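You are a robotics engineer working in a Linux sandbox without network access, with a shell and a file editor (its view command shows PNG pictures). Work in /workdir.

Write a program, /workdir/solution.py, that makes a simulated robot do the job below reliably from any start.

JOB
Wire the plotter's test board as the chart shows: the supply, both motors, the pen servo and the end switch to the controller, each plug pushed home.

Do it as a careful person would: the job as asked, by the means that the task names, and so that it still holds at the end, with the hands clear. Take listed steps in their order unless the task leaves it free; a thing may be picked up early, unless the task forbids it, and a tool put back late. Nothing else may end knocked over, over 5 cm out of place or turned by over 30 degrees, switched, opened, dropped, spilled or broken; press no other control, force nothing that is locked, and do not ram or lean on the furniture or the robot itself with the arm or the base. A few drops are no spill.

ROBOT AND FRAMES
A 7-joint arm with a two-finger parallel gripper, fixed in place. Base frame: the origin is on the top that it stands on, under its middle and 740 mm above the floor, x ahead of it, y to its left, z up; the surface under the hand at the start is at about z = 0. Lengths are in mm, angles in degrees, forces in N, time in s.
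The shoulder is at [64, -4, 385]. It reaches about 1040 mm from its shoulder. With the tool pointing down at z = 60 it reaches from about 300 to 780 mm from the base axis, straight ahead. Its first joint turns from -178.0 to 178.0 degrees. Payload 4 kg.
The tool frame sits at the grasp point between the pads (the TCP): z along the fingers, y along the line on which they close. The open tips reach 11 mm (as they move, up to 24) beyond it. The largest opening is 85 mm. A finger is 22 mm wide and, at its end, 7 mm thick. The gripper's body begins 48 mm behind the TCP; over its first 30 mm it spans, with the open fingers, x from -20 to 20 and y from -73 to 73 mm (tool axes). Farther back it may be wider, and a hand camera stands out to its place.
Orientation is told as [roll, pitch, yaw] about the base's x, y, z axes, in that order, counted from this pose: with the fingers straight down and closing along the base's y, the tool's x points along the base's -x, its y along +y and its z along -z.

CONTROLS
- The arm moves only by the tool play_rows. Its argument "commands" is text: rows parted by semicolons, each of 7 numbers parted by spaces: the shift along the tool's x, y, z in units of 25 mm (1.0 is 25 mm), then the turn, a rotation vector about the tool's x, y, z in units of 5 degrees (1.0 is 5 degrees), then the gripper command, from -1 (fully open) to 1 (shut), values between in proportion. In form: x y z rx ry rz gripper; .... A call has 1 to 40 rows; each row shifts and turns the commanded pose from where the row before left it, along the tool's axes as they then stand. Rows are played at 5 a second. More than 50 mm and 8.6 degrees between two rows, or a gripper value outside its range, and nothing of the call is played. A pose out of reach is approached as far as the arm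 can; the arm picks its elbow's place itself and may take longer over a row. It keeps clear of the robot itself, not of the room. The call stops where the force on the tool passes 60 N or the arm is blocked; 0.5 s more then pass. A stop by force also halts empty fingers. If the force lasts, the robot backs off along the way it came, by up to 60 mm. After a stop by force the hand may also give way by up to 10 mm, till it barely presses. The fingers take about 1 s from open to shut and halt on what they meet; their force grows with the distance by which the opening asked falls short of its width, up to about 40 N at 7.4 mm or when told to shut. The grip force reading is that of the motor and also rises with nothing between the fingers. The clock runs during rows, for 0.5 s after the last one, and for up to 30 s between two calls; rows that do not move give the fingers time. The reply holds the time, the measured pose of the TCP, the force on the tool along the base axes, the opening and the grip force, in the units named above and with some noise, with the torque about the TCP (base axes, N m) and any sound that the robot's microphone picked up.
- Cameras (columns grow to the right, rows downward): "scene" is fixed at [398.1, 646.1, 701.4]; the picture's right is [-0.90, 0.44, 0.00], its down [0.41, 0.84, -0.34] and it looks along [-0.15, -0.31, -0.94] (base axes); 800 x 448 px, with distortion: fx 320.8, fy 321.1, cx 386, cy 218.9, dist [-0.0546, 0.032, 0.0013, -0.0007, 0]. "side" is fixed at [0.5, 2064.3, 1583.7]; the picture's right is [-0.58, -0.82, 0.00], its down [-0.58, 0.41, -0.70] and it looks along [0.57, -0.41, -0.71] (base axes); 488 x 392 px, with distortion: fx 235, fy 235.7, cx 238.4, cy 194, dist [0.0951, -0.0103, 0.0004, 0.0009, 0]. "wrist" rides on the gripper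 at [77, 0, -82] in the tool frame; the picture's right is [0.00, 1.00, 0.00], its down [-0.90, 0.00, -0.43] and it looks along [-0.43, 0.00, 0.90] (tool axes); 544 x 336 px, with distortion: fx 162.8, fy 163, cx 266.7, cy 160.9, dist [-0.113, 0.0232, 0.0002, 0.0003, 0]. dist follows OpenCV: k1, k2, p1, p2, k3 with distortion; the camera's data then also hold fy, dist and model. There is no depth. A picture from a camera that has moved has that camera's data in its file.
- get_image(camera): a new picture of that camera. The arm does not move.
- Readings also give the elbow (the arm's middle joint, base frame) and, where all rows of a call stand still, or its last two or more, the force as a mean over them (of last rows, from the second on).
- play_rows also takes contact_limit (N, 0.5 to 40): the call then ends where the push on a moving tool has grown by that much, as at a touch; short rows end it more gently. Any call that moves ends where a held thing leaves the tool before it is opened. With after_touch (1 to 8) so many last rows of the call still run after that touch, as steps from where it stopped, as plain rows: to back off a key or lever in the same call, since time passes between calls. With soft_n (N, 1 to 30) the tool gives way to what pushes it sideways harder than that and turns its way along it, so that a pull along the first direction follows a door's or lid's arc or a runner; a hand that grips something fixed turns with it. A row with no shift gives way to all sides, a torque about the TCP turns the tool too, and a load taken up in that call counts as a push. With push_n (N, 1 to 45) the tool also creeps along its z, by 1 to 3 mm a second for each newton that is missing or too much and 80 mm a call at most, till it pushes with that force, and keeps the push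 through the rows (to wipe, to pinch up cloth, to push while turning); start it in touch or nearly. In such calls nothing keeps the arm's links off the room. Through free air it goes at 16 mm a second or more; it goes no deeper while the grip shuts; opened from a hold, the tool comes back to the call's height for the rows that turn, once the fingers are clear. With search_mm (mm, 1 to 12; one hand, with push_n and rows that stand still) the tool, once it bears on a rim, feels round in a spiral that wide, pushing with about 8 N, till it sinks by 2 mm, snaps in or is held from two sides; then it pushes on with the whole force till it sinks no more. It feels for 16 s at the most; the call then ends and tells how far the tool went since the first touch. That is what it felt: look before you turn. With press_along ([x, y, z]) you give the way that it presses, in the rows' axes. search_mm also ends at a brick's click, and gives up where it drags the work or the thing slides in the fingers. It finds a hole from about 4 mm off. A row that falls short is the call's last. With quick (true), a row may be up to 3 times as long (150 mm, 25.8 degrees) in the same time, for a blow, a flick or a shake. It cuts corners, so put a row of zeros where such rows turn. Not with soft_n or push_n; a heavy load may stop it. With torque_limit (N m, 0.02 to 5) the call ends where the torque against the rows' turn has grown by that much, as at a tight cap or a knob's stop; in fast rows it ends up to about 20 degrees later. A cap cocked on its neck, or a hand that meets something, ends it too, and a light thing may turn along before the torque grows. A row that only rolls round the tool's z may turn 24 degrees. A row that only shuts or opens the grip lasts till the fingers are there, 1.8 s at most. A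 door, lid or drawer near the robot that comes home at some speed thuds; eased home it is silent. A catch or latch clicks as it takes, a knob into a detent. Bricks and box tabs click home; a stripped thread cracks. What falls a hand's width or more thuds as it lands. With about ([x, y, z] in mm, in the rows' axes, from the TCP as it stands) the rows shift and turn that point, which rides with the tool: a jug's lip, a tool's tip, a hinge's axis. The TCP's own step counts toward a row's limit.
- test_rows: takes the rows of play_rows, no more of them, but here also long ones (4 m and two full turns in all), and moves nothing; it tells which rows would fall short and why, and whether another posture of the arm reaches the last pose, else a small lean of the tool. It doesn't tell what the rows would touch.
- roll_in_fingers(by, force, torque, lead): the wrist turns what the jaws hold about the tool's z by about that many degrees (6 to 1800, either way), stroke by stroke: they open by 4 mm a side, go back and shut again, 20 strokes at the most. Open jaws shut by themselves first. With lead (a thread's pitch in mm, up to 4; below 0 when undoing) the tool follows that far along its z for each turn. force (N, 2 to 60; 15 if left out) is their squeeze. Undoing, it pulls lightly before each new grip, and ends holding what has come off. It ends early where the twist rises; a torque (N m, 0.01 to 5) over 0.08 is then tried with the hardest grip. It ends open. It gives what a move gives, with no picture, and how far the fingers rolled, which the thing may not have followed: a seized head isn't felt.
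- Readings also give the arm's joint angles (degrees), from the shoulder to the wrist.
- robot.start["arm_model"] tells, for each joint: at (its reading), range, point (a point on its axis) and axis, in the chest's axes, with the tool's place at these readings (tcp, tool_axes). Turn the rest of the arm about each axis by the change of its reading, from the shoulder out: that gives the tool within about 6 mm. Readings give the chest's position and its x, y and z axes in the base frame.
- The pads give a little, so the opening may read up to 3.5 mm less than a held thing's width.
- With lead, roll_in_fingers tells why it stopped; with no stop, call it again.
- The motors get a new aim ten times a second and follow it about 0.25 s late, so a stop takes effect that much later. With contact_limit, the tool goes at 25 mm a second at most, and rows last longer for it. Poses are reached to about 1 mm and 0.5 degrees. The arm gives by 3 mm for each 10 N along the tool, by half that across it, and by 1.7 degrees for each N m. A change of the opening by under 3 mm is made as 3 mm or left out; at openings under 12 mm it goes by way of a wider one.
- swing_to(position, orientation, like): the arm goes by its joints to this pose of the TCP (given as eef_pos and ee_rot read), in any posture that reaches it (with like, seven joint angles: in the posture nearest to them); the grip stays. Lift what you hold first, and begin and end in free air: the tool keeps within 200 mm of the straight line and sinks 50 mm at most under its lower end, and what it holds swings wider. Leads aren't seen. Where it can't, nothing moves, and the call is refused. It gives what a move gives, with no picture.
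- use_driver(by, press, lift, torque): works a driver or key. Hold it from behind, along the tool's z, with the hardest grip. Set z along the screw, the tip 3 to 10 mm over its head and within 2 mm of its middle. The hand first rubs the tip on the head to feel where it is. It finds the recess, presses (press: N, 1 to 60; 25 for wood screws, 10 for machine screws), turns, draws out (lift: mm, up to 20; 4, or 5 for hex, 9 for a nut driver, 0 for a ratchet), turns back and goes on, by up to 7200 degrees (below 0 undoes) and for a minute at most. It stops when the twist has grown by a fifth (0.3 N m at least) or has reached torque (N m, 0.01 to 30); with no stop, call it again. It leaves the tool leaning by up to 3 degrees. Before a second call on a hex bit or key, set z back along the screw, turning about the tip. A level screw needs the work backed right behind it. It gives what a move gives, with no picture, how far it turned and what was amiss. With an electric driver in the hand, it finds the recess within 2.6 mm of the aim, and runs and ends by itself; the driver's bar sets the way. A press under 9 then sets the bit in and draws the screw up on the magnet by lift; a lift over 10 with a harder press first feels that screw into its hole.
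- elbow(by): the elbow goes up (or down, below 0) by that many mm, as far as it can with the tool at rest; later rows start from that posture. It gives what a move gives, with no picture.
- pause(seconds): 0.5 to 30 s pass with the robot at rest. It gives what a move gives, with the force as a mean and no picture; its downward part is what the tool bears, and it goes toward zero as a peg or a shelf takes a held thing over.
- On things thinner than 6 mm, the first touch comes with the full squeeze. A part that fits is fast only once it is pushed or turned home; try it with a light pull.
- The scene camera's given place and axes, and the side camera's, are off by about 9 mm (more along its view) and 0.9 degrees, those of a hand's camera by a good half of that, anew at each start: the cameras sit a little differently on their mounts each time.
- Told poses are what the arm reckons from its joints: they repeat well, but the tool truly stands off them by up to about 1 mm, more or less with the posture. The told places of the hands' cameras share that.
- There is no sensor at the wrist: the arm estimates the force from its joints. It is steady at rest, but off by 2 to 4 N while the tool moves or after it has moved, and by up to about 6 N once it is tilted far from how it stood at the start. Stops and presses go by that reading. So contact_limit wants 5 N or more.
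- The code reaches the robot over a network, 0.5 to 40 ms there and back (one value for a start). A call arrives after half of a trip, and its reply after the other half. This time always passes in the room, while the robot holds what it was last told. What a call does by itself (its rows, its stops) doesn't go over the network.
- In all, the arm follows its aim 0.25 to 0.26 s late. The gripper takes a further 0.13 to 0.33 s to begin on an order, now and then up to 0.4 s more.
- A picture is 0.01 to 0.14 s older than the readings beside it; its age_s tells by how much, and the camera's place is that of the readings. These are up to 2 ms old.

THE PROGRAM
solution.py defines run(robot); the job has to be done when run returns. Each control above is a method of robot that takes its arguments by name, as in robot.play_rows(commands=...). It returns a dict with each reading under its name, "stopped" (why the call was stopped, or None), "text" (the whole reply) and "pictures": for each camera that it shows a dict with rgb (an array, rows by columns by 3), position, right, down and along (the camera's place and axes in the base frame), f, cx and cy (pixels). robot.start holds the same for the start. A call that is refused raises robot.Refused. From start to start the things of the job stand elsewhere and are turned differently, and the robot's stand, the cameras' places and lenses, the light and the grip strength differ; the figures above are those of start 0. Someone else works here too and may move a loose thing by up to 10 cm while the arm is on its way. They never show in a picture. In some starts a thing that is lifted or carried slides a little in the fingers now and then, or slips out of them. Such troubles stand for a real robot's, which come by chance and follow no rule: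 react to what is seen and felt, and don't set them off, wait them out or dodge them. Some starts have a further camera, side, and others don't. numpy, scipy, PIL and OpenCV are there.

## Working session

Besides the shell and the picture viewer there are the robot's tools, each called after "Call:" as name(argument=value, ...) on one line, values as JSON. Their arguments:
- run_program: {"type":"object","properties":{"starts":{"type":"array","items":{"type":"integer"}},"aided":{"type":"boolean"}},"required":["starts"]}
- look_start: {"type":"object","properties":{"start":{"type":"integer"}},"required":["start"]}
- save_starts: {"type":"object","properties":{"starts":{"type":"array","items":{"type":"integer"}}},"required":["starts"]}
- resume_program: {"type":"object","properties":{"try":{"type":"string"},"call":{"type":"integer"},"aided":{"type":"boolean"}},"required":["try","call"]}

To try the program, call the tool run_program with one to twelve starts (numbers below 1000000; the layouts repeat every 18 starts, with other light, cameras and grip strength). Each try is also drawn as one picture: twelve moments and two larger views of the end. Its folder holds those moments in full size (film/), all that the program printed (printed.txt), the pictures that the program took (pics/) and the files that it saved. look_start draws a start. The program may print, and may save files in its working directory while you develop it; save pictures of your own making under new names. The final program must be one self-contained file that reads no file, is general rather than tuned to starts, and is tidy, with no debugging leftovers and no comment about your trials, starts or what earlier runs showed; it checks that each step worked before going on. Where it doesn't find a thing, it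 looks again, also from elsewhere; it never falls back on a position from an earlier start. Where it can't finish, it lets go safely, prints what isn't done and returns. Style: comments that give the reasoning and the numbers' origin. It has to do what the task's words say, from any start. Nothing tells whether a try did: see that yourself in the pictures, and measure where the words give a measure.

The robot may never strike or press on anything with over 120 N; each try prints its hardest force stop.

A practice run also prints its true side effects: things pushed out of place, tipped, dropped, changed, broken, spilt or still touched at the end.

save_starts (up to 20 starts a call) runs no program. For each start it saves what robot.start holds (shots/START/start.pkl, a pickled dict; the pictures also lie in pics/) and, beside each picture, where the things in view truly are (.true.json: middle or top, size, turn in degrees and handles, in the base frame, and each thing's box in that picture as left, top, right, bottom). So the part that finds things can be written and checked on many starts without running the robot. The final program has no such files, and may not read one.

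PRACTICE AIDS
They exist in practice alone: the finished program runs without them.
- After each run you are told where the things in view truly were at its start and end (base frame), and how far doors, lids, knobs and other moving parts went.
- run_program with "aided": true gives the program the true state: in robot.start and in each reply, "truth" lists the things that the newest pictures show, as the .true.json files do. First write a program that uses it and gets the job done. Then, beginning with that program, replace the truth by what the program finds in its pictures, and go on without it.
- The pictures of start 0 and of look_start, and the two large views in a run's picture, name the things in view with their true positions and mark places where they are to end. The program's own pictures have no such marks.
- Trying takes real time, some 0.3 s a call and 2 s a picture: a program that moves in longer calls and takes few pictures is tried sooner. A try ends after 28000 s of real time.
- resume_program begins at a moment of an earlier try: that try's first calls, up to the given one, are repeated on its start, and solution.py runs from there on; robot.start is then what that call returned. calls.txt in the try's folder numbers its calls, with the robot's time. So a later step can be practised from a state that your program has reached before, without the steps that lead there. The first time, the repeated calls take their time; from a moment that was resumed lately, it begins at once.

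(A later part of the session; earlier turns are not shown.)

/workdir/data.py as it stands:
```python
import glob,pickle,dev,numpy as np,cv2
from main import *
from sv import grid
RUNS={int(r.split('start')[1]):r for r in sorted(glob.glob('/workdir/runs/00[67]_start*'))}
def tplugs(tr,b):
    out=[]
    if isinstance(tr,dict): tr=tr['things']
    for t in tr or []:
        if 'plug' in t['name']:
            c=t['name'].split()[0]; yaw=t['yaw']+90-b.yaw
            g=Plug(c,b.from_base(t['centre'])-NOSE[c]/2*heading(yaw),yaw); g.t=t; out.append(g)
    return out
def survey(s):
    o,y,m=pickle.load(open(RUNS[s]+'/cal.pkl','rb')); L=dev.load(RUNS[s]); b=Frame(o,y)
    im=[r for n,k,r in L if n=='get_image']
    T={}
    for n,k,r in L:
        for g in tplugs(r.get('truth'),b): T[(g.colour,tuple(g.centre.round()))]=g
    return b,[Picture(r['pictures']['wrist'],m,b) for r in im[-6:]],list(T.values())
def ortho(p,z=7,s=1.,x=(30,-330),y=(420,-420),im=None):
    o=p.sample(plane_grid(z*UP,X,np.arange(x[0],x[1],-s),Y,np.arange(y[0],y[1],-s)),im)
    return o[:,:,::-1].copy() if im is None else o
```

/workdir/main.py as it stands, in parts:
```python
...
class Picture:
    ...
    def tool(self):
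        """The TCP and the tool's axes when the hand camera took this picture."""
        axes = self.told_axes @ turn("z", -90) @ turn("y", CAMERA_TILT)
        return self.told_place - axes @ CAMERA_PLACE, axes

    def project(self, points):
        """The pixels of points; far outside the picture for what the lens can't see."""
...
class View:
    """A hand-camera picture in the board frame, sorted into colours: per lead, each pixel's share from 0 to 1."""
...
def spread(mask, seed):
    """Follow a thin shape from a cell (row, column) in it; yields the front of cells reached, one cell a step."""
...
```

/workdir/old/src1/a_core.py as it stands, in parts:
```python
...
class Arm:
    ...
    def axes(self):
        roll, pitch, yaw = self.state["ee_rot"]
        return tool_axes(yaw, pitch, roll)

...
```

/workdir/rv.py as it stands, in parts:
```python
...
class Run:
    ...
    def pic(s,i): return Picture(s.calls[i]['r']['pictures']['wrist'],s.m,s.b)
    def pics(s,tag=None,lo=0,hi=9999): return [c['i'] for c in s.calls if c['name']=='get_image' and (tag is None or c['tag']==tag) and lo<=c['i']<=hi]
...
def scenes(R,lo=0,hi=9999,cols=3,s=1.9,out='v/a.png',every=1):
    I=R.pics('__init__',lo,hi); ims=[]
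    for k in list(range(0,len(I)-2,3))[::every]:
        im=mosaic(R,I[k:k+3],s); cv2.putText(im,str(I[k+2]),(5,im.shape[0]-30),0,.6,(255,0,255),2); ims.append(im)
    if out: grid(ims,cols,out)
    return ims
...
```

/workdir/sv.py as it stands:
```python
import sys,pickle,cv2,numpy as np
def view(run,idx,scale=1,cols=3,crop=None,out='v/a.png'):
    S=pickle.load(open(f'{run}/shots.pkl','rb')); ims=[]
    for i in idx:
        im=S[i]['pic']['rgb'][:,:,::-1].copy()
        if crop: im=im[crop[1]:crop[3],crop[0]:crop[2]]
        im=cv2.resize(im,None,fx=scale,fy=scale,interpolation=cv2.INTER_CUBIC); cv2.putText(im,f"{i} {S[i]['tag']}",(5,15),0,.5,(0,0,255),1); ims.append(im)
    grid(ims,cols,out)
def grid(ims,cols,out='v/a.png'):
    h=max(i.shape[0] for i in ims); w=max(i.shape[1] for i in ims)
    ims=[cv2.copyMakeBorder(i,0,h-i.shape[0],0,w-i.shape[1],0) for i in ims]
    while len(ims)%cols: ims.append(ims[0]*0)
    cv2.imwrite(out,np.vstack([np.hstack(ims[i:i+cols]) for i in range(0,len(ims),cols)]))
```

Call:
run_program(starts=[43,24,26,27,30,32,37,38,39,40,46,53], aided=true)

```text
start 43: the program ran to its end; ended at 4165 s after 1936 calls; force stops 0; side effects: none; picture: runs/019_start43/film.png
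truly, at the start (base frame, mm): black lead middle [383.0, 421.0, 3.0]; black plug middle [406.0, 315.0, 7.0], turned 176.0 degrees; black plug middle [346.0, 319.0, 7.0], turned 176.0 degrees; red lead middle [847.0, 381.0, 3.0]; red plug middle [835.0, 273.0, 7.0], turned 158.0 degrees; red plug middle [780.0, 296.0, 7.0], turned 158.0 degrees; blue lead middle [255.0, 381.0, 3.0]; blue plug middle [251.0, 273.0, 7.0], turned 162.0 degrees; blue plug middle [194.0, 292.0, 7.0], turned 162.0 degrees; orange lead middle [667.0, 332.0, 3.0]; orange plug middle [662.0, 224.0, 7.0], turned 161.0 degrees; orange plug middle [605.0, 243.0, 7.0], turned 161.0 degrees; green lead middle [460.0, 356.0, 3.0]; green plug middle [503.0, 257.0, 7.0], turned -173.0 degrees; green plug middle [443.0, 250.0, 7.0], turned -173.0 degrees; wiring chart middle [376.0, -59.0, 133.0], turned 180.0 degrees
truly, at the end (base frame, mm): black lead middle [24.0, 385.0, 4.0]; black plug middle [60.0, 284.0, 7.0], turned -178.0 degrees; black plug middle [3.0, 280.0, 7.0], turned -175.0 degrees; red lead middle [847.0, 381.0, 3.0]; red plug middle [835.0, 273.0, 7.0], turned 158.0 degrees; red plug middle [780.0, 296.0, 7.0], turned 158.0 degrees; blue lead middle [156.0, 387.0, 4.0]; blue plug middle [170.0, 280.0, 8.0], turned 172.0 degrees; blue plug middle [115.0, 289.0, 7.0], turned 174.0 degrees; orange lead middle [471.0, 416.0, 6.0]; orange plug middle [403.0, 350.0, 7.0], turned 119.0 degrees; orange plug middle [465.0, 322.0, 9.0], turned -172.0 degrees; green lead middle [311.0, 275.0, 20.0]; green plug middle [420.0, 192.0, 42.0], turned -180.0 degrees; green plug middle [205.0, 192.0, 42.0], turned 180.0 degrees; wiring chart middle [376.0, -59.0, 133.0], turned 180.0 degrees
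Not done: no plug is home in supply, motor A, controller POWER, controller A, controller B, controller PEN, motor B, pen servo.
real 5668

start 24: the program ran to its end; ended at 877 s after 492 calls; force stops 0; side effects: none; picture: runs/019_start24/film.png
truly, at the start (base frame, mm): black lead middle [380.0, 438.0, 3.0]; black plug middle [436.0, 346.0, 7.0], turned -165.0 degrees; black plug middle [379.0, 330.0, 7.0], turned -165.0 degrees; red lead middle [802.0, 455.0, 3.0]; red plug middle [820.0, 349.0, 7.0], turned 173.0 degrees; red plug middle [760.0, 356.0, 7.0], turned 173.0 degrees; blue lead middle [229.0, 456.0, 3.0]; blue plug middle [286.0, 364.0, 7.0], turned -164.0 degrees; blue plug middle [229.0, 348.0, 7.0], turned -164.0 degrees; orange lead middle [651.0, 486.0, 3.0]; orange plug middle [668.0, 380.0, 7.0], turned 173.0 degrees; orange plug middle [608.0, 387.0, 7.0], turned 173.0 degrees; green lead middle [557.0, 472.0, 3.0]; green plug middle [517.0, 372.0, 7.0], turned 142.0 degrees; green plug middle [470.0, 409.0, 7.0], turned 142.0 degrees; wiring chart middle [376.0, 47.0, 133.0], turned 175.0 degrees
truly, at the end (base frame, mm): black lead middle [676.0, 381.0, 22.0]; black plug middle [770.0, 292.0, 42.0], turned 180.0 degrees; black plug middle [580.0, 292.0, 42.0], turned 180.0 degrees; red lead middle [602.0, 390.0, 21.0]; red plug middle [665.0, 292.0, 41.0], turned -180.0 degrees; red plug middle [540.0, 292.0, 42.0], turned 180.0 degrees; blue lead middle [421.0, 386.0, 20.0]; blue plug middle [500.0, 292.0, 42.0], turned -180.0 degrees; blue plug middle [345.0, 292.0, 42.0], turned 180.0 degrees; orange lead middle [368.0, 383.0, 22.0]; orange plug middle [460.0, 292.0, 42.0], turned -180.0 degrees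; orange plug middle [275.0, 292.0, 42.0], turned 180.0 degrees; green lead middle [313.0, 375.0, 20.0]; green plug middle [420.0, 292.0, 42.0], turned 180.0 degrees; green plug middle [205.0, 292.0, 42.0], turned 180.0 degrees; wiring chart middle [376.0, 47.0, 133.0], turned 175.0 degrees
All ten plugs are home.
real 1191

start 26: the program ran to its end; ended at 3983 s after 1937 calls; force stops 0; side effects: none; picture: runs/019_start26/film.png
truly, at the start (base frame, mm): black lead middle [299.0, 375.0, 3.0]; black plug middle [375.0, 305.0, 7.0], turned -153.0 degrees; black plug middle [327.0, 264.0, 7.0], turned -156.0 degrees; red lead middle [728.0, 403.0, 3.0]; red plug middle [776.0, 300.0, 7.0], turned -164.0 degrees; red plug middle [725.0, 304.0, 7.0], turned -163.0 degrees; blue lead middle [262.0, 378.0, 5.0]; blue plug middle [268.0, 272.0, 7.0], turned 166.0 degrees; blue plug middle [213.0, 282.0, 7.0], turned 167.0 degrees; orange lead middle [639.0, 340.0, 3.0]; orange plug middle [664.0, 237.0, 7.0], turned 180.0 degrees; orange plug middle [603.0, 237.0, 7.0], turned 175.0 degrees; green lead middle [559.0, 341.0, 3.0]; green plug middle [566.0, 233.0, 7.0], turned 167.0 degrees; green plug middle [508.0, 246.0, 7.0], turned 167.0 degrees
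truly, at the end (base frame, mm): black lead middle [359.0, 466.0, 2.0]; black plug middle [285.0, 405.0, 8.0], turned 119.0 degrees; black plug middle [351.0, 374.0, 9.0], turned -176.0 degrees; red lead middle [602.0, 290.0, 23.0]; red plug middle [665.0, 192.0, 42.0], turned -180.0 degrees; red plug middle [540.0, 192.0, 42.0], turned 180.0 degrees; blue lead middle [422.0, 286.0, 20.0]; blue plug middle [500.0, 192.0, 42.0], turned -180.0 degrees; blue plug middle [345.0, 192.0, 42.0], turned 180.0 degrees; orange lead middle [368.0, 283.0, 22.0]; orange plug middle [460.0, 192.0, 42.0], turned -180.0 degrees; orange plug middle [275.0, 192.0, 42.0], turned 180.0 degrees; green lead middle [313.0, 276.0, 20.0]; green plug middle [420.0, 192.0, 42.0], turned -180.0 degrees; green plug middle [205.0, 192.0, 42.0], turned 180.0 degrees; wiring chart middle [463.0, -50.0, 133.0], turned -179.0 degrees
Not done: no plug is home in supply, controller POWER.
real 5420

start 27: the program ran to its end; ended at 928 s after 549 calls; force stops 0; side effects: tb black lead a on the floor; tb black lead b on the floor; picture: runs/019_start27/film.png
truly, at the start (base frame, mm): black lead middle [500.0, 171.0, 3.0]; black plug middle [500.0, 63.0, 7.0], turned 163.0 degrees; black plug middle [442.0, 79.0, 7.0], turned 164.0 degrees; red lead middle [760.0, -60.0, 3.0]; red plug middle [760.0, -168.0, 7.0], turned 164.0 degrees; red plug middle [703.0, -151.0, 7.0], turned 164.0 degrees; blue lead middle [487.0, 243.0, 3.0]; blue plug middle [435.0, 148.0, 7.0], turned 134.0 degrees; blue plug middle [392.0, 191.0, 7.0], turned 135.0 degrees; orange lead middle [667.0, -98.0, 3.0]; orange plug middle [625.0, -197.0, 7.0], turned 141.0 degrees; orange plug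 middle [579.0, -160.0, 7.0], turned 141.0 degrees; green lead middle [539.0, 11.0, 3.0]; green plug middle [480.0, -79.0, 7.0], turned 130.0 degrees; green plug middle [441.0, -33.0, 7.0], turned 130.0 degrees
truly, at the end (base frame, mm): black lead middle [539.0, 246.0, -735.0]; black plug middle [436.0, 309.0, -733.0], turned 52.0 degrees; black plug middle [582.0, 142.0, -732.0], turned -149.0 degrees; red lead middle [596.0, -114.0, 22.0]; red plug middle [571.0, -228.0, 41.0], turned 135.0 degrees; red plug middle [482.0, -140.0, 42.0], turned 135.0 degrees; blue lead middle [465.0, 10.0, 20.0]; blue plug middle [454.0, -112.0, 42.0], turned 135.0 degrees; blue plug middle [344.0, -2.0, 42.0], turned 135.0 degrees; orange lead middle [424.0, 47.0, 20.0]; orange plug middle [426.0, -83.0, 41.0], turned 136.0 degrees; orange plug middle [295.0, 47.0, 42.0], turned 135.0 degrees; green lead middle [381.0, 80.0, 20.0]; green plug middle [397.0, -55.0, 42.0], turned 135.0 degrees; green plug middle [245.0, 97.0, 42.0], turned 135.0 degrees; wiring chart middle [321.0, -351.0, 133.0], turned 142.0 degrees
Not done: no plug is home in supply, controller POWER.
real 1238

start 30: the program ran to its end; ended at 937 s after 498 calls; force stops 0; side effects: none; picture: runs/019_start30/film.png
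truly, at the start (base frame, mm): black lead middle [628.0, -73.0, 3.0]; black plug middle [542.0, -121.0, 7.0], turned 102.0 degrees; black plug middle [524.0, -103.0, 7.0], turned 115.0 degrees; red lead middle [826.0, -317.0, 3.0]; red plug middle [760.0, -403.0, 7.0], turned 126.0 degrees; red plug middle [725.0, -354.0, 7.0], turned 126.0 degrees; blue lead middle [392.0, 72.0, 3.0]; blue plug middle [346.0, -26.0, 7.0], turned 139.0 degrees; blue plug middle [301.0, 13.0, 7.0], turned 139.0 degrees; orange lead middle [672.0, -286.0, 3.0]; orange plug middle [620.0, -380.0, 7.0], turned 135.0 degrees; orange plug middle [578.0, -338.0, 7.0], turned 135.0 degrees; green lead middle [613.0, -182.0, 3.0]; green plug middle [537.0, -260.0, 7.0], turned 118.0 degrees; green plug middle [509.0, -207.0, 7.0], turned 122.0 degrees; wiring chart middle [209.0, -367.0, 133.0], turned 129.0 degrees
truly, at the end (base frame, mm): black lead middle [641.0, -314.0, 22.0]; black plug middle [645.0, -444.0, 42.0], turned 135.0 degrees; black plug middle [510.0, -310.0, 42.0], turned 135.0 degrees; red lead middle [596.0, -256.0, 22.0]; red plug middle [571.0, -370.0, 42.0], turned 135.0 degrees; red plug middle [482.0, -281.0, 42.0], turned 135.0 degrees; blue lead middle [465.0, -131.0, 20.0]; blue plug middle [454.0, -253.0, 42.0], turned 135.0 degrees; blue plug middle [344.0, -144.0, 42.0], turned 135.0 degrees; orange lead middle [424.0, -95.0, 21.0]; orange plug middle [426.0, -225.0, 42.0], turned 135.0 degrees; orange plug middle [295.0, -94.0, 42.0], turned 135.0 degrees; green lead middle [381.0, -61.0, 19.0]; green plug middle [397.0, -196.0, 42.0], turned 136.0 degrees; green plug middle [246.0, -44.0, 41.0], turned 135.0 degrees; wiring chart middle [209.0, -367.0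, 133.0], turned 129.0 degrees
All ten plugs are home.
real 1240

start 32: the program ran to its end; ended at 861 s after 479 calls; force stops 0; side effects: none; picture: runs/019_start32/film.png
truly, at the start (base frame, mm): black lead middle [549.0, -83.0, 3.0]; black plug middle [489.0, -172.0, 7.0], turned 131.0 degrees; black plug middle [450.0, -126.0, 7.0], turned 131.0 degrees; red lead middle [759.0, -285.0, 3.0]; red plug middle [742.0, -392.0, 7.0], turned 155.0 degrees; red plug middle [688.0, -366.0, 7.0], turned 155.0 degrees; blue lead middle [569.0, 90.0, 2.0]; blue plug middle [513.0, -3.0, 7.0], turned 132.0 degrees; blue plug middle [472.0, 42.0, 7.0], turned 132.0 degrees; orange lead middle [697.0, -158.0, 3.0]; orange plug middle [694.0, -266.0, 7.0], turned 163.0 degrees; orange plug middle [637.0, -248.0, 7.0], turned 163.0 degrees; green lead middle [589.0, -38.0, 4.0]; green plug middle [577.0, -142.0, 7.0], turned 156.0 degrees; green plug middle [523.0, -125.0, 7.0], turned 156.0 degrees
truly, at the end (base frame, mm): black lead middle [677.0, -278.0, 21.0]; black plug middle [680.0, -409.0, 42.0], turned 135.0 degrees; black plug middle [546.0, -274.0, 41.0], turned 135.0 degrees; red lead middle [632.0, -221.0, 22.0]; red plug middle [606.0, -334.0, 42.0], turned 135.0 degrees; red plug middle [518.0, -246.0, 42.0], turned 135.0 degrees; blue lead middle [501.0, -95.0, 22.0]; blue plug middle [489.0, -218.0, 42.0], turned 135.0 degrees; blue plug middle [380.0, -108.0, 42.0], turned 135.0 degrees; orange lead middle [460.0, -60.0, 21.0]; orange plug middle [461.0, -189.0, 43.0], turned 136.0 degrees; orange plug middle [331.0, -59.0, 42.0], turned 135.0 degrees; green lead middle [416.0, -27.0, 20.0]; green plug middle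 [433.0, -161.0, 43.0], turned 135.0 degrees; green plug middle [281.0, -9.0, 42.0], turned 135.0 degrees; wiring chart middle [240.0, -363.0, 133.0], turned 128.0 degrees
All ten plugs are home.
real 1164

start 37: the program ran to its end; ended at 854 s after 476 calls; force stops 0; side effects: none; picture: runs/019_start37/film.png
truly, at the start (base frame, mm): black lead middle [400.0, 105.0, 3.0]; black plug middle [382.0, -2.0, 7.0], turned 154.0 degrees; black plug middle [328.0, 24.0, 7.0], turned 154.0 degrees; red lead middle [776.0, -313.0, 3.0]; red plug middle [689.0, -377.0, 7.0], turned 110.0 degrees; red plug middle [669.0, -320.0, 7.0], turned 110.0 degrees; blue lead middle [351.0, 179.0, 3.0]; blue plug middle [274.0, 104.0, 7.0], turned 118.0 degrees; blue plug middle [246.0, 157.0, 7.0], turned 118.0 degrees; orange lead middle [552.0, -66.0, 3.0]; orange plug middle [555.0, -174.0, 7.0], turned 165.0 degrees; orange plug middle [497.0, -159.0, 7.0], turned 165.0 degrees; green lead middle [488.0, -9.0, 3.0]; green plug middle [455.0, -111.0, 7.0], turned 146.0 degrees; green plug middle [405.0, -78.0, 7.0], turned 146.0 degrees
truly, at the end (base frame, mm): black lead middle [606.0, -208.0, 23.0]; black plug middle [609.0, -338.0, 42.0], turned 135.0 degrees; black plug middle [475.0, -204.0, 43.0], turned 135.0 degrees; red lead middle [562.0, -151.0, 22.0]; red plug middle [535.0, -263.0, 42.0], turned 135.0 degrees; red plug middle [447.0, -175.0, 42.0], turned 135.0 degrees; blue lead middle [431.0, -25.0, 21.0]; blue plug middle [419.0, -147.0, 42.0], turned 135.0 degrees; blue plug middle [309.0, -38.0, 42.0], turned 135.0 degrees; orange lead middle [390.0, 11.0, 22.0]; orange plug middle [390.0, -119.0, 42.0], turned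 135.0 degrees; orange plug middle [260.0, 12.0, 42.0], turned 135.0 degrees; green lead middle [345.0, 45.0, 21.0]; green plug middle [362.0, -90.0, 42.0], turned 135.0 degrees; green plug middle [210.0, 62.0, 42.0], turned 135.0 degrees; wiring chart middle [282.0, -373.0, 133.0], turned 139.0 degrees
All ten plugs are home.
real 1154

start 38: the program ran to its end; ended at 853 s after 472 calls; force stops 0; side effects: none; picture: runs/019_start38/film.png
truly, at the start (base frame, mm): black lead middle [572.0, 39.0, 3.0]; black plug middle [533.0, -62.0, 7.0], turned 143.0 degrees; black plug middle [485.0, -26.0, 7.0], turned 143.0 degrees; red lead middle [895.0, -205.0, 3.0]; red plug middle [829.0, -291.0, 7.0], turned 126.0 degrees; red plug middle [794.0, -242.0, 7.0], turned 126.0 degrees; blue lead middle [577.0, 140.0, 2.0]; blue plug middle [483.0, 87.0, 7.0], turned 103.0 degrees; blue plug middle [470.0, 145.0, 7.0], turned 103.0 degrees; orange lead middle [789.0, -175.0, 3.0]; orange plug middle [692.0, -223.0, 7.0], turned 100.0 degrees; orange plug middle [682.0, -164.0, 7.0], turned 100.0 degrees; green lead middle [625.0, -33.0, 3.0]; green plug middle [616.0, -141.0, 7.0], turned 159.0 degrees; green plug middle [560.0, -120.0, 7.0], turned 159.0 degrees
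truly, at the end (base frame, mm): black lead middle [712.0, -244.0, 21.0]; black plug middle [715.0, -374.0, 42.0], turned 135.0 degrees; black plug middle [581.0, -239.0, 42.0], turned 135.0 degrees; red lead middle [667.0, -186.0, 21.0]; red plug middle [641.0, -299.0, 42.0], turned 135.0 degrees; red plug middle [553.0, -211.0, 42.0], turned 135.0 degrees; blue lead middle [536.0, -59.0, 22.0]; blue plug middle [524.0, -182.0, 42.0], turned 135.0 degrees; blue plug middle [415.0, -73.0, 42.0], turned 135.0 degrees; orange lead middle [495.0, -26.0, 21.0]; orange plug middle [496.0, -154.0, 42.0], turned 135.0 degrees; orange plug middle [366.0, -24.0, 42.0], turned 135.0 degrees; green lead middle [451.0, 9.0, 21.0]; green plug middle [468.0, -126.0, 43.0], turned 135.0 degrees; green plug middle [316.0, 26.0, 42.0], turned 135.0 degrees; wiring chart middle [316.0, -315.0, 133.0], turned 130.0 degrees
All ten plugs are home.
real 1148

start 39: the program ran to its end; ended at 1091 s after 595 calls; force stops 0; side effects: none; picture: runs/019_start39/film.png
truly, at the start (base frame, mm): black lead middle [500.0, -15.0, 3.0]; black plug middle [434.0, -103.0, 7.0], turned 133.0 degrees; black plug middle [402.0, -56.0, 7.0], turned 127.0 degrees; red lead middle [771.0, -286.0, 3.0]; red plug middle [737.0, -389.0, 7.0], turned 145.0 degrees; red plug middle [687.0, -354.0, 7.0], turned 145.0 degrees; blue lead middle [435.0, 108.0, 3.0]; blue plug middle [364.0, 27.0, 7.0], turned 123.0 degrees; blue plug middle [332.0, 77.0, 7.0], turned 123.0 degrees; orange lead middle [757.0, -148.0, 3.0]; orange plug middle [669.0, -210.0, 7.0], turned 109.0 degrees; orange plug middle [650.0, -153.0, 7.0], turned 109.0 degrees; green lead middle [584.0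, -44.0, 3.0]; green plug middle [556.0, -151.0, 7.0], turned 155.0 degrees; green plug middle [513.0, -117.0, 7.0], turned 153.0 degrees
truly, at the end (base frame, mm): black lead middle [677.0, -278.0, 21.0]; black plug middle [680.0, -408.0, 41.0], turned 135.0 degrees; black plug middle [546.0, -274.0, 43.0], turned 135.0 degrees; red lead middle [631.0, -220.0, 22.0]; red plug middle [606.0, -334.0, 42.0], turned 135.0 degrees; red plug middle [518.0, -246.0, 42.0], turned 135.0 degrees; blue lead middle [500.0, -95.0, 21.0]; blue plug middle [489.0, -217.0, 42.0], turned 135.0 degrees; blue plug middle [380.0, -108.0, 42.0], turned 135.0 degrees; orange lead middle [461.0, -60.0, 21.0]; orange plug middle [461.0, -189.0, 42.0], turned 135.0 degrees; orange plug middle [331.0, -59.0, 41.0], turned 135.0 degrees; green lead middle [414.0, -23.0, 21.0]; green plug middle [281.0, -9.0, 41.0], turned -46.0 degrees; green plug middle [433.0, -161.0, 41.0], turned -45.0 degrees; wiring chart middle [265.0, -371.0, 133.0], turned 126.0 degrees
All ten plugs are home.
real 1448

start 40: the program ran to its end; ended at 1743 s after 861 calls; force stops 0; side effects: none; picture: runs/019_start40/film.png
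truly, at the start (base frame, mm): black lead middle [501.0, 34.0, 3.0]; black plug middle [420.0, -42.0, 7.0], turned 120.0 degrees; black plug middle [401.0, 8.0, 7.0], turned 123.0 degrees; red lead middle [767.0, -270.0, 3.0]; red plug middle [684.0, -340.0, 7.0], turned 114.0 degrees; red plug middle [660.0, -285.0, 7.0], turned 114.0 degrees; blue lead middle [402.0, 64.0, 3.0]; blue plug middle [308.0, 10.0, 7.0], turned 104.0 degrees; blue plug middle [294.0, 68.0, 7.0], turned 103.0 degrees; orange lead middle [658.0, -84.0, 3.0]; orange plug middle [651.0, -191.0, 7.0], turned 160.0 degrees; orange plug middle [594.0, -171.0, 7.0], turned 160.0 degrees; green lead middle [585.0, -26.0, 3.0]; green plug middle [548.0, -127.0, 7.0], turned 144.0 degrees; green plug middle [500.0, -92.0, 7.0], turned 144.0 degrees
truly, at the end (base frame, mm): black lead middle [642.0, -242.0, 19.0]; black plug middle [645.0, -373.0, 41.0], turned 135.0 degrees; black plug middle [511.0, -239.0, 41.0], turned 135.0 degrees; red lead middle [596.0, -185.0, 22.0]; red plug middle [571.0, -299.0, 42.0], turned 135.0 degrees; red plug middle [482.0, -210.0, 42.0], turned 135.0 degrees; blue lead middle [465.0, -61.0, 20.0]; blue plug middle [454.0, -182.0, 42.0], turned 135.0 degrees; blue plug middle [344.0, -73.0, 42.0], turned 135.0 degrees; orange lead middle [426.0, -25.0, 21.0]; orange plug middle [426.0, -154.0, 42.0], turned 135.0 degrees; orange plug middle [296.0, -23.0, 41.0], turned 134.0 degrees; green lead middle [380.0, 4.0, 24.0]; green plug middle [245.0, 26.0, 42.0], turned -45.0 degrees; green plug middle [398.0, -126.0, 43.0], turned -45.0 degrees; wiring chart middle [240.0, -367.0, 133.0], turned 140.0 degrees
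All ten plugs are home.
real 2322

start 46: the program ran to its end; ended at 947 s after 487 calls; force stops 0; side effects: none; picture: runs/019_start46/film.png
truly, at the start (base frame, mm): black lead middle [534.0, -364.0, 3.0]; black plug middle [431.0, -395.0, 7.0], turned 90.0 degrees; black plug middle [430.0, -335.0, 7.0], turned 90.0 degrees; red lead middle [446.0, -581.0, 3.0]; red plug middle [379.0, -665.0, 7.0], turned 125.0 degrees; red plug middle [344.0, -616.0, 7.0], turned 125.0 degrees; blue lead middle [517.0, -144.0, 3.0]; blue plug middle [422.0, -195.0, 7.0], turned 102.0 degrees; blue plug middle [410.0, -136.0, 7.0], turned 102.0 degrees; orange lead middle [489.0, -476.0, 3.0]; orange plug middle [404.0, -543.0, 7.0], turned 112.0 degrees; orange plug middle [382.0, -488.0, 7.0], turned 112.0 degrees; green lead middle [459.0, -366.0, 9.0]; green plug middle [362.0, -410.0, 7.0], turned 96.0 degrees; green plug middle [355.0, -351.0, 7.0], turned 96.0 degrees
truly, at the end (base frame, mm): black lead middle [381.0, -575.0, 22.0]; black plug middle [291.0, -670.0, 42.0], turned 90.0 degrees; black plug middle [291.0, -480.0, 42.0], turned 90.0 degrees; red lead middle [389.0, -503.0, 20.0]; red plug middle [292.0, -565.0, 42.0], turned 90.0 degrees; red plug middle [292.0, -440.0, 42.0], turned 90.0 degrees; blue lead middle [386.0, -321.0, 20.0]; blue plug middle [292.0, -400.0, 42.0], turned 90.0 degrees; blue plug middle [292.0, -245.0, 42.0], turned 90.0 degrees; orange lead middle [382.0, -268.0, 20.0]; orange plug middle [292.0, -360.0, 42.0], turned 90.0 degrees; orange plug middle [292.0, -175.0, 42.0], turned 90.0 degrees; green lead middle [375.0, -211.0, 21.0]; green plug middle [292.0, -320.0, 42.0], turned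 90.0 degrees; green plug middle [292.0, -105.0, 42.0], turned 90.0 degrees; wiring chart middle [37.0, -451.0, 133.0], turned 79.0 degrees
All ten plugs are home.
real 1290

start 53: the program ran to its end; ended at 1103 s after 582 calls; force stops 1, the hardest at 60 N; side effects: none; picture: runs/019_start53/film.png
truly, at the start (base frame, mm): black lead middle [571.0, 0.0, 3.0]; black plug middle [504.0, -86.0, 7.0], turned 126.0 degrees; black plug middle [469.0, -37.0, 7.0], turned 126.0 degrees; red lead middle [790.0, -195.0, 3.0]; red plug middle [799.0, -303.0, 7.0], turned 169.0 degrees; red plug middle [740.0, -291.0, 7.0], turned 169.0 degrees; blue lead middle [504.0, 114.0, 3.0]; blue plug middle [453.0, 19.0, 7.0], turned 135.0 degrees; blue plug middle [410.0, 61.0, 7.0], turned 135.0 degrees; orange lead middle [659.0, -19.0, 3.0]; orange plug middle [660.0, -127.0, 7.0], turned 164.0 degrees; orange plug middle [602.0, -110.0, 7.0], turned 164.0 degrees; green lead middle [613.0, -92.0, 3.0]; green plug middle [559.0, -172.0, 7.0], turned 139.0 degrees; green plug middle [514.0, -132.0, 7.0], turned 139.0 degrees
truly, at the end (base frame, mm): black lead middle [677.0, -278.0, 23.0]; black plug middle [680.0, -409.0, 42.0], turned 136.0 degrees; black plug middle [546.0, -274.0, 42.0], turned 135.0 degrees; red lead middle [631.0, -221.0, 22.0]; red plug middle [606.0, -334.0, 42.0], turned 135.0 degrees; red plug middle [518.0, -246.0, 42.0], turned 135.0 degrees; blue lead middle [502.0, -98.0, 21.0]; blue plug middle [489.0, -217.0, 43.0], turned 135.0 degrees; blue plug middle [380.0, -108.0, 42.0], turned 135.0 degrees; orange lead middle [461.0, -62.0, 21.0]; orange plug middle [461.0, -189.0, 42.0], turned 135.0 degrees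; orange plug middle [331.0, -58.0, 43.0], turned 134.0 degrees; green lead middle [417.0, -35.0, 21.0]; green plug middle [433.0, -161.0, 42.0], turned 135.0 degrees; green plug middle [281.0, -9.0, 42.0], turned 135.0 degrees; wiring chart middle [275.0, -364.0, 133.0], turned 132.0 degrees
All ten plugs are home.
real 1437
```

```bash
cd /workdir; python3 summ.py 019 | cut -c1-900
```

```text
019_start24 L6 874s BPv KPv GH.+ <free_hand >@138 G{thud None}<DROPz 103.9>[BLOCKED]@122 G(-20,-4,0)~.+ <free_hand >@190 O<DROPz 105.9>[BLOCKED]@174 O.+ O.+ BH.+ B.r+@294 R(-20,16,0).r+@325 R(20,-14,0)~v R.r+@379 KH(0,4,0).+ K.r+@451 seat10 x-1.2..1.4 s0.81 
019_start26 L8 3980s BPv KPv GH(0,-8,0).+ G.+ O.+ O.+ BH.+ B.r+@246 R(-20,4,0).+ R(0,-8,0).+ <free_hand >@354 KH(0,4,0){thud None}<DROPz 420.3>[BLOCKED]@337 <free_hand >@377 KP{thud None}<DROPz 419.6>[BLOCKED]@360 KPh~[empty]@383 KP(-180,0,0)v KP~?1v@423 KP?1v@456 KP?1v@489 KP?1v@522 KP?1v@555 KP?1v@588 KP?1v@621 KP?1v@654 KP?1v@687 KP?1v@720 KP?1v@753 KP?1v@786 KP?1v@819 KP?1v@852 KP?1v@885 KP?1v@918 KP?1v@951 KP?1v@984 KP?1v@1017 KP?1v@1050 KP?1v@1083 KP?1v@1116 KP?1v@1149 KP?1v@1182 KP?1v@1215 KP?1v@1248 KP?1v@1281 KP?1v@1314 KP?1v@1347 KP?1v@1380 KP?1v@1413 KP?1v@1446 KP?1v@1479 KP?1v@1512 KP?1v@1545 KP?1v@1578 KP?1v@1611 KP?1v@1644 KP?1v@1677 KP?1v@1710 KP?1v@1743 KP?1v@1776 KP?1v@1809 KP?1v@1842 KP~?1v@1875 KP?1v@1908 
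019_start27 L9 924s BPv <free_hand >@70 <search (black)>@94 KP{thud, thud None}<DROPz 420.6>{thud None}[BLOCKED]@53 GH(0,-12,0)~.+ <search (black)>@151 G.+ <search (black)>@199 OH(0,-8,0).+ <search (black)>@256 O.+ <search (black)>@304 BH.+ <search (black)>@360 <free_hand >@376 <search (black)>@400 B{thud None}<DROPz 105.2>[BLOCKED]@360 B.r+@400 <search (black)>@450 R.+ <search (black)>@498 R.+ <search (black)>@547 NONE@547 
019_start30 L12 934s BPv <free_hand >@69 GH(0,-20,0){thud None}<DROPz 131.3>[BLOCKED]@53 GH(0,-20,0).+ G.+ OH(0,-4,0).+ O.+ KP~v BH.r..+@240 B.+ R(0,16,0).+ <free_hand >@378 R(0,-8,0){thud None}<DROPz 104.5>[BLOCKED]@362 R(0,-24,0).+ KH.+ K.r+@456 seat10 x-0.8..1.0 s0.8 
019_start32 L14 858s GPv KPv GH(0,-12,0).+ G.r+@122 OH.+ O.r+@191 BH.+ B.+ R(0,-4,0).+ R(0,-8,0).+ <free_hand >@369 KH{thud None}<DROPz 130.3>[BLOCKED]@353 KH.+ K.r.r+@416 seat10 x-1.4..0.6 s0.78 
019_start37 L1 851s BP(0,-7,0)v <free_hand >@69 KP{thud None}<DROPz 169.9>[BLOCKED]@54 KPv GH(0,-20,0).+ G.+ O(0,-16,0).r.+@174 O.+ <free_hand >@266 B(0,-4,0){thud None}<DROPz 102.5>[BLOCKED]@250 B(0,-4,0).+ B.r+@301 R.+ R.+ KH.r+@393 K.r+@435 seat10 x-1.0..1.6 s0.82 
019_start38 L2 850s KPv GH(0,-4,0).+ G.+ OH.+ O.+ BH.+ B.+ <free_hand >@269 R(-20,16,0){thud None}<DROPz 104.7>[BLOCKED]@253 <free_hand >@291 R(0,-14,-5)~{thud None}<DROPz 104.0>[BLOCKED]@275 RP(20,-14,0)~v R.+ R.r+@359 KH(0,4,0).+ K.r+@432 seat10 x-0.8..0.8 s0.84 
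019_start39 L3 1088s BPv KPv <free_hand >@100 GH(0,-12,0){thud None}<DROPz 334.8>[BLOCKED]@84 GP[empty]@106 GP~[side]?1v@121 GH(0,-12,0)~[side]?-1v@154 GH(0,-12,0).r+@187 <free_hand >@247 G<DROPz 105.1>[BLOCKED]@231 G(0,-4,0).r...r+@253 O.+ O.+ BH.+ B.r+@423 R.+ R(0,-8,0).+ KH.+ K.r+@556 seat10 x-1.2..1.4 s0.8 
019_start40 L4 1740s BPv KPv GH(0,-16,0)[FAIL]v@84 GH(0,-16,0)[FAIL]v@119 GP[side]?1v@154 BPv GP?1v@218 GH(0,-16,0)[side]?1v@251 <free_hand >@300 GH(0,-16,0)[side]{thud None}<DROPz 334.3>[BLOCKED]@284 GH(0,-16,0)[side]?1v@306 GP?1v@339 GH(0,-16,0)[side]?1v@372 GP~?1v@405 GH(0,-16,0)[side]?1v@438 GP[side]?1v@471 GH(0,-16,0).+ G~.r+@542 O(0,-8,0).+ O.+ BH.+ B.r+@673 R.+ R.+ KH.+ K.r.+@806 seat10 x-1.6..0.2 s0.82 
019_start43 L7 4162s BPv KPv GH(0,-8,0)~.+ <free_hand >@137 G{thud None}<DROPz 105.7>[BLOCKED]@121 G(-20,-28,-5)v G.+ O.+ <free_hand >@241 O{thud None}<DROPz 104.9>[BLOCKED]@225 O@247 O@253 seat3 x-0.4..7.4 s-0.77 O[UNPLUG]{pop None}?1v@259 OP?1v@291 OP?1v@324 OP?1v@357 OP?1v@390 OP?1v@423 OP?1v@456 OP?1v@489 OP?1v@522 OP?1v@555 OP?1v@588 OPh?1v@621 OP?1v@657 OP?1v@690 OP?1v@723 OP?1v@756 OPh?1v@789 OP?1v@825 OP?1v@858 OPh?1v@891 OPh?1v@926 OP?1v@961 OP?1v@994 OP?1v@1027 OP?1v@1060 OPh?1v@1093 OP?1v@1128 OP?1v@1161 OPh?1v@1194 OPh?1v@1230 OP?1v@1265 OPh?1v@1298 OP?1v@1333 OPh?1v@1366 OP?1v@1401 OP?1v@1434 OP?1v@1467 OP?1v@1500 OPh?1v@1533 OP?1v@1569 OP?1v@1602 OP?1v@1635 OP?1v@1668 OP?1v@1701 OP?1v@1734 OPh?1v@1767 OPh?1v@1803 OPh?1v@1838 OP?1v@1874 OP?1v@1907 
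019_start46 L10 944s BPv GH(0,-4,0).+ G.+ <free_hand >@149 KP{thud None}<DROPz 278.7>[BLOCKED]@133 OH.+ O.+ BH.+ B.r+@257 RH.+ R.+ <free_hand >@371 K~[side]{thud None}<DROPz 104.5>[BLOCKED]@355 KP~v KH.+ K.r+@446 seat10 x-0.8..0.8 s0.79 
019_start53 L17 1100s BPv KPv OP~[empty]@84 <free_hand >@112 OP{None stopped in row 2: the for}{thud None}[BLOCKED]@101 <free_hand >@133 OP{thud None}<DROPz 152.9>[BLOCKED]@118 OPv GH(0,-12,0)~.+ G~.+ O.r+@240 O~.+ <free_hand >@318 BH{thud None}<DROPz 321.4>[BLOCKED]@302 BH~[empty]@324 BP~[side]?1v@341 B.+ B.r+@404 R(20,-8,0).+ R(0,-12,0).+ KH~.+ K.r+@540 seat10 x-0.4..1.2 s0.82 
```

```bash
cd /workdir && python3 - <<'E'
from rv import *
ims=[]
for run,lo,hi in (('019_start26',330,530),('019_start43',215,400)):
    R=Run(run); ims+=scenes(R,lo,hi,out=None)[:6]
grid(ims,3,'v/a.png')
E
grep -n -A14 "^\[423 " runs/019_start26/trace.txt | cut -c1-220 | head -40;  sed -n '/^\[225 /,/^\[330 /p' runs/019_start43/trace.txt | cut -c1-200 | head -60
```

```text
157:[423 792s] search ()
158:[423 792s] __init__ <black -198.3,-253.8 yaw-6 s0.92 m0.94> <black -214.0,-285.0 yaw-30 s0.93 m0.85>
159:[423 792s] choose move_aside black (<black -198.3,-253.8 yaw-6 s0.92 m0.94>) {'bla': [340, 340]}
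160-[425 800s] hover_over (0,0,0) <black -197.6,-254.8 yaw6 s0.93 m0.95>
161-[429 806s] touch_down -0.3
162-[433 812s] pick (23.0,16.0) (black,(0,0,0),(-1.8,0.0,18.8)) w 16.0
163-[435 826s] hang (-254.0,-262.6,421.0) (6.3,-0.2,-0.2)
164-[437 832s] hanging_side 1
165-[437 832s] spot_for <black -190.0,-154.0 yaw0 s0.00 m0.00>
166-[443 844s] lay_out 1 (-190.0,-216.0,6.5) (-190.0,-154.0,6.5) 180
167-[447 850s] touch_down -0.0
168-[449 853s] put_down True
169-[449 853s] move_aside done True
170-[456 863s] search ()
171-[456 863s] __init__ <black -192.2,-155.6 yaw4 s0.89 m0.96> <black -225.7,-221.6 yaw-57 s0.94 m0.93>
172-[456 863s] choose move_aside black (<black -192.2,-155.6 yaw4 s0.89 m0.96>) {'bla': [340, 340]}
173-[458 869s] hover_over (0,0,0) <black -191.6,-155.7 yaw2 s0.92 m0.98>
[225 438s] search ()
[225 438s] __init__ <orange -110.0,-35.8 yaw63 s0.74 m0.92> <blue -100.1,-330.8 yaw-4 s0.82 m1.00> <blue -108.6,-384.4 yaw-4 s0.79 m0.97> <red -117.2,281.1 yaw-21 s0.78 m0.98> <red -94.7,336.9 yaw-21 
[225 438s] choose wire orange (<orange -110.0,-35.8 yaw63 s0.74 m0.92>,controller PEN) {'ora': [212], 'blu': [340, 340], 'red': [340, 340], 'bla': [340, 340]}
[227 447s] hover_over (0,0,0) <orange -109.4,-35.2 yaw62 s0.91 m1.02>
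[231 452s] touch_down 0.4
[235 458s] pick (28.0,0.0) (orange,(0,0,0),(-2.0,0.0,18.5)) w 16.1
[237 462s]    ! play_rows thud None
[237 462s] DROP z 104.9
[241 468s] free_hand
[247 476s] search ()
[247 476s] __init__ <orange -29.6,-101.8 yaw26 s0.80 m0.93> <blue -100.4,-330.5 yaw-4 s0.82 m1.00> <blue -108.5,-383.7 yaw-3 s0.78 m0.96> <red -117.2,281.4 yaw-21 s0.78 m0.98> <red -94.4,336.9 yaw-21 
[247 476s] choose wire orange (<orange -29.6,-101.8 yaw26 s0.80 m0.93>,controller PEN) {'ora': [38], 'blu': [340, 340], 'red': [340, 340], 'bla': [340, 340]}
[247 476s] wire done False
[253 491s] search ()
[253 491s] __init__ <orange -29.8,-101.5 yaw26 s0.79 m0.92> <blue -100.1,-330.6 yaw-6 s0.81 m0.99> <blue -108.6,-384.4 yaw-4 s0.81 m0.98> <red -117.2,281.5 yaw-21 s0.78 m0.99> <red -94.4,337.0 yaw-21 
[253 491s] choose wire orange (<orange -29.8,-101.5 yaw26 s0.79 m0.92>,controller PEN) {'ora': [38], 'blu': [340, 340], 'red': [340, 340], 'bla': [340, 340]}
[253 491s] wire done False
[259 505s] search ()
[259 505s] __init__ <orange -29.3,-101.7 yaw26 s0.81 m0.94> <blue -100.1,-331.1 yaw-6 s0.82 m1.00> <blue -108.6,-383.7 yaw-3 s0.80 m0.96> <red -117.2,281.3 yaw-21 s0.79 m0.99> <red -94.7,336.8 yaw-21 
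[259 505s] choose start_over orange (orange) {'ora': [4], 'blu': [340, 340], 'red': [340, 340], 'bla': [340, 340]}
[259 505s] audit...  (pen servo,controller PEN)
[261 514s] fit_raised <orange -12.2,-224.9 yaw0 z42.3 p0.0 s0.93 m0.73> shift (0.8,0.1,0.0)
[261 514s] fit_raised <orange -5.6,-37.6 yaw0 z42.3 p0.0 s-0.77 m-0.28> shift (7.4,2.4,0.0)
[263 517s] fit_raised <orange -13.4,-40.0 yaw0 z42.3 p0.0 s-0.74 m-0.27> shift (-0.4,0.0,0.0)
[263 517s] audit 3
[267 527s]    ! play_rows pop None
[270 544s] hang (-71.1,-121.8,420.8) (0.1,-0.2,0.2)
[272 549s] hanging_side 1
[272 549s] spot_for <orange -140.0,-34.0 yaw0 s0.00 m0.00>
[278 566s] lay_out 1 (-140.0,-96.0,6.5) (-140.0,-34.0,6.5) 180
[282 572s] touch_down 2.6
[284 575s] put_down True
[284 575s] start_over done True
[291 584s] search ()
[291 584s] __init__ <orange -139.4,-36.4 yaw8 s0.82 m0.97> <orange -170.2,-100.4 yaw-69 s0.50 m0.77> <blue -100.1,-330.9 yaw-4 s0.82 m1.00> <blue -108.6,-384.4 yaw-6 s0.80 m0.99> <red -117.3,281.5 yaw
[291 584s] choose move_aside orange (<orange -139.4,-36.4 yaw8 s0.82 m0.97>) {'ora': [340, 340], 'blu': [340, 340], 'red': [340, 340], 'bla': [340, 340]}
[293 596s] hover_over (0,0,0) <orange -138.5,-34.7 yaw2 s0.93 m1.03>
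[297 602s] touch_down 0.1
[301 607s] pick (28.0,0.0) (orange,(0,0,0),(-1.7,-0.0,18.3)) w 16.1
[303 621s] hang (-186.3,-58.0,421.0) (1.7,0.0,-0.2)
[305 627s] hanging_side 1
[305 627s] spot_for <orange -135.0,-29.0 yaw0 s0.00 m0.00>
[311 638s] lay_out 1 (-135.0,-91.0,6.5) (-135.0,-29.0,6.5) 180
[315 644s] touch_down 0.1
[317 647s] put_down True
[317 647s] move_aside done True
[324 657s] search ()
[324 657s] __init__ <orange -135.2,-30.7 yaw0 s0.80 m0.97> <orange -167.4,-91.4 yaw-64 s0.61 m0.84> <blue -100.8,-330.6 yaw-3 s0.83 m1.01> <blue -108.2,-384.1 yaw-4 s0.79 m0.98> <red -117.2,281.6 yaw-
[324 657s] choose move_aside orange (<orange -135.2,-30.7 yaw0 s0.80 m0.97>) {'ora': [340, 340], 'blu': [340, 340], 'red': [340, 340], 'bla': [340, 340]}
[326 669s] hover_over (0,0,0) <orange -134.6,-30.9 yaw4 s0.94 m1.02>
[330 675s] touch_down 0.4
```

View /workdir/v/a.png

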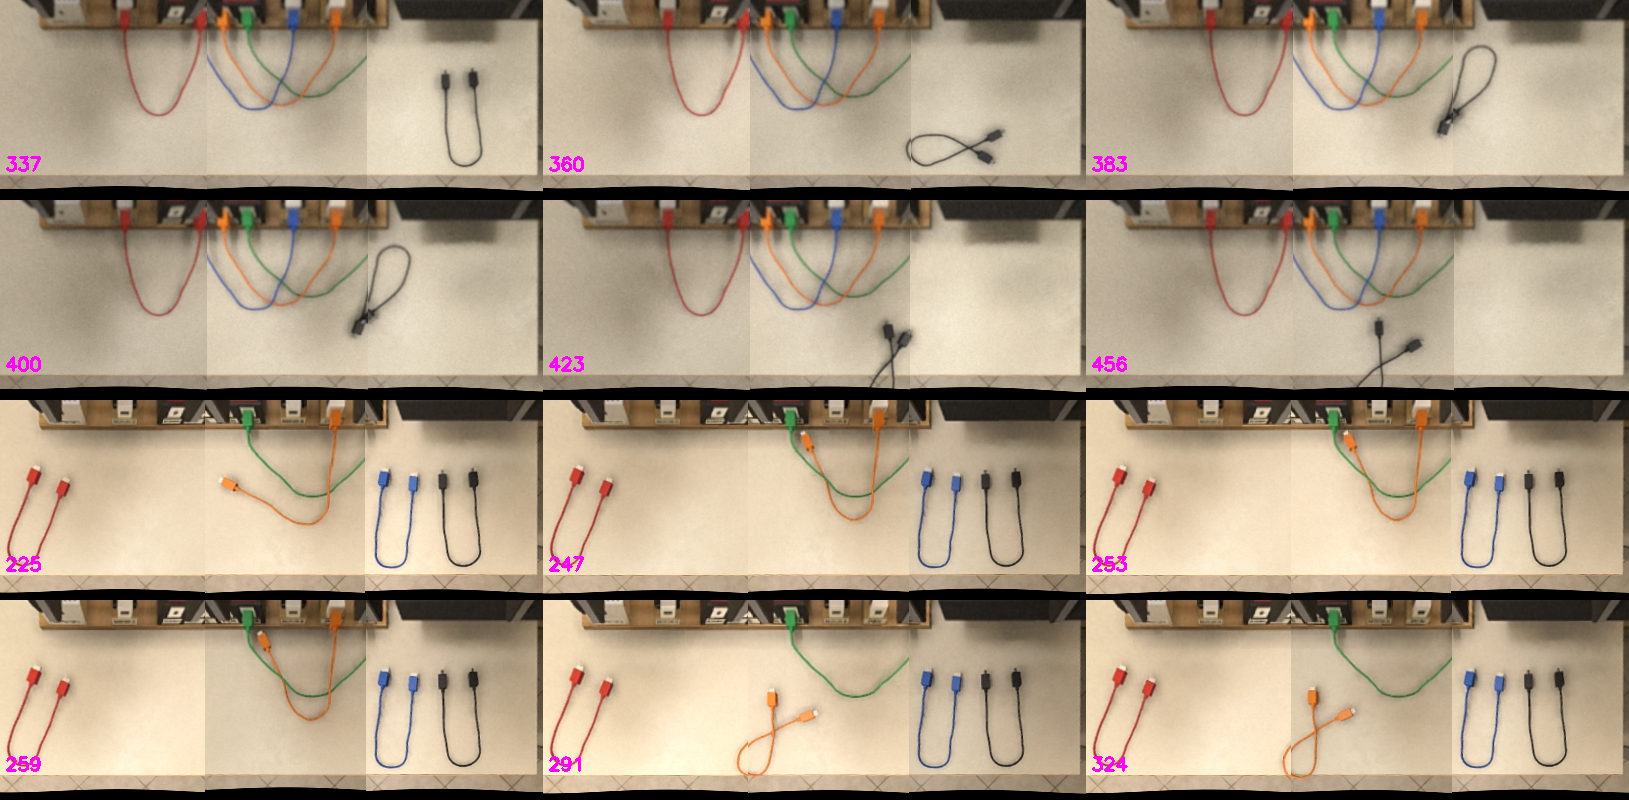

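```bash
cd /workdir && python3 - <<'E'
from rv import *
ims=[]
for run,n in (('019_start26',2),('019_start43',2),('019_start39',2),('019_start40',5),('019_start53',1)):
    R=Run(run)
    for i in R.pics('hanging_side')[:n]:
        p=R.pic(i); v=View(p,16); tcp,axes=p.tool()
        col={'019_start26':'black','019_start43':'orange','019_start53':'blue'}.get(run,'green')
        root=p.project(tcp+axes@(np.array([-2,0,18.5])+26*X))
        m=(v.share[col]>0.4)&(v.hand==0)
        im=p.rgb[:,:,::-1].copy(); F=list(spread(m,root[::-1]))
        for f in F: im[f]=(255,0,255)
        cv2.circle(im,tuple(root.astype(int)),6,(0,255,255),1)
        cv2.putText(im,f'{run[9:]} {i} n{len(F)} {np.round(R.p(i))} {np.round(R.calls[i]["st"]["ee_rot"])}',(5,15),0,.5,(255,0,0),1); ims.append(im)
grid(ims,3,'v/a.png')
E
```

```text
(no output)
```

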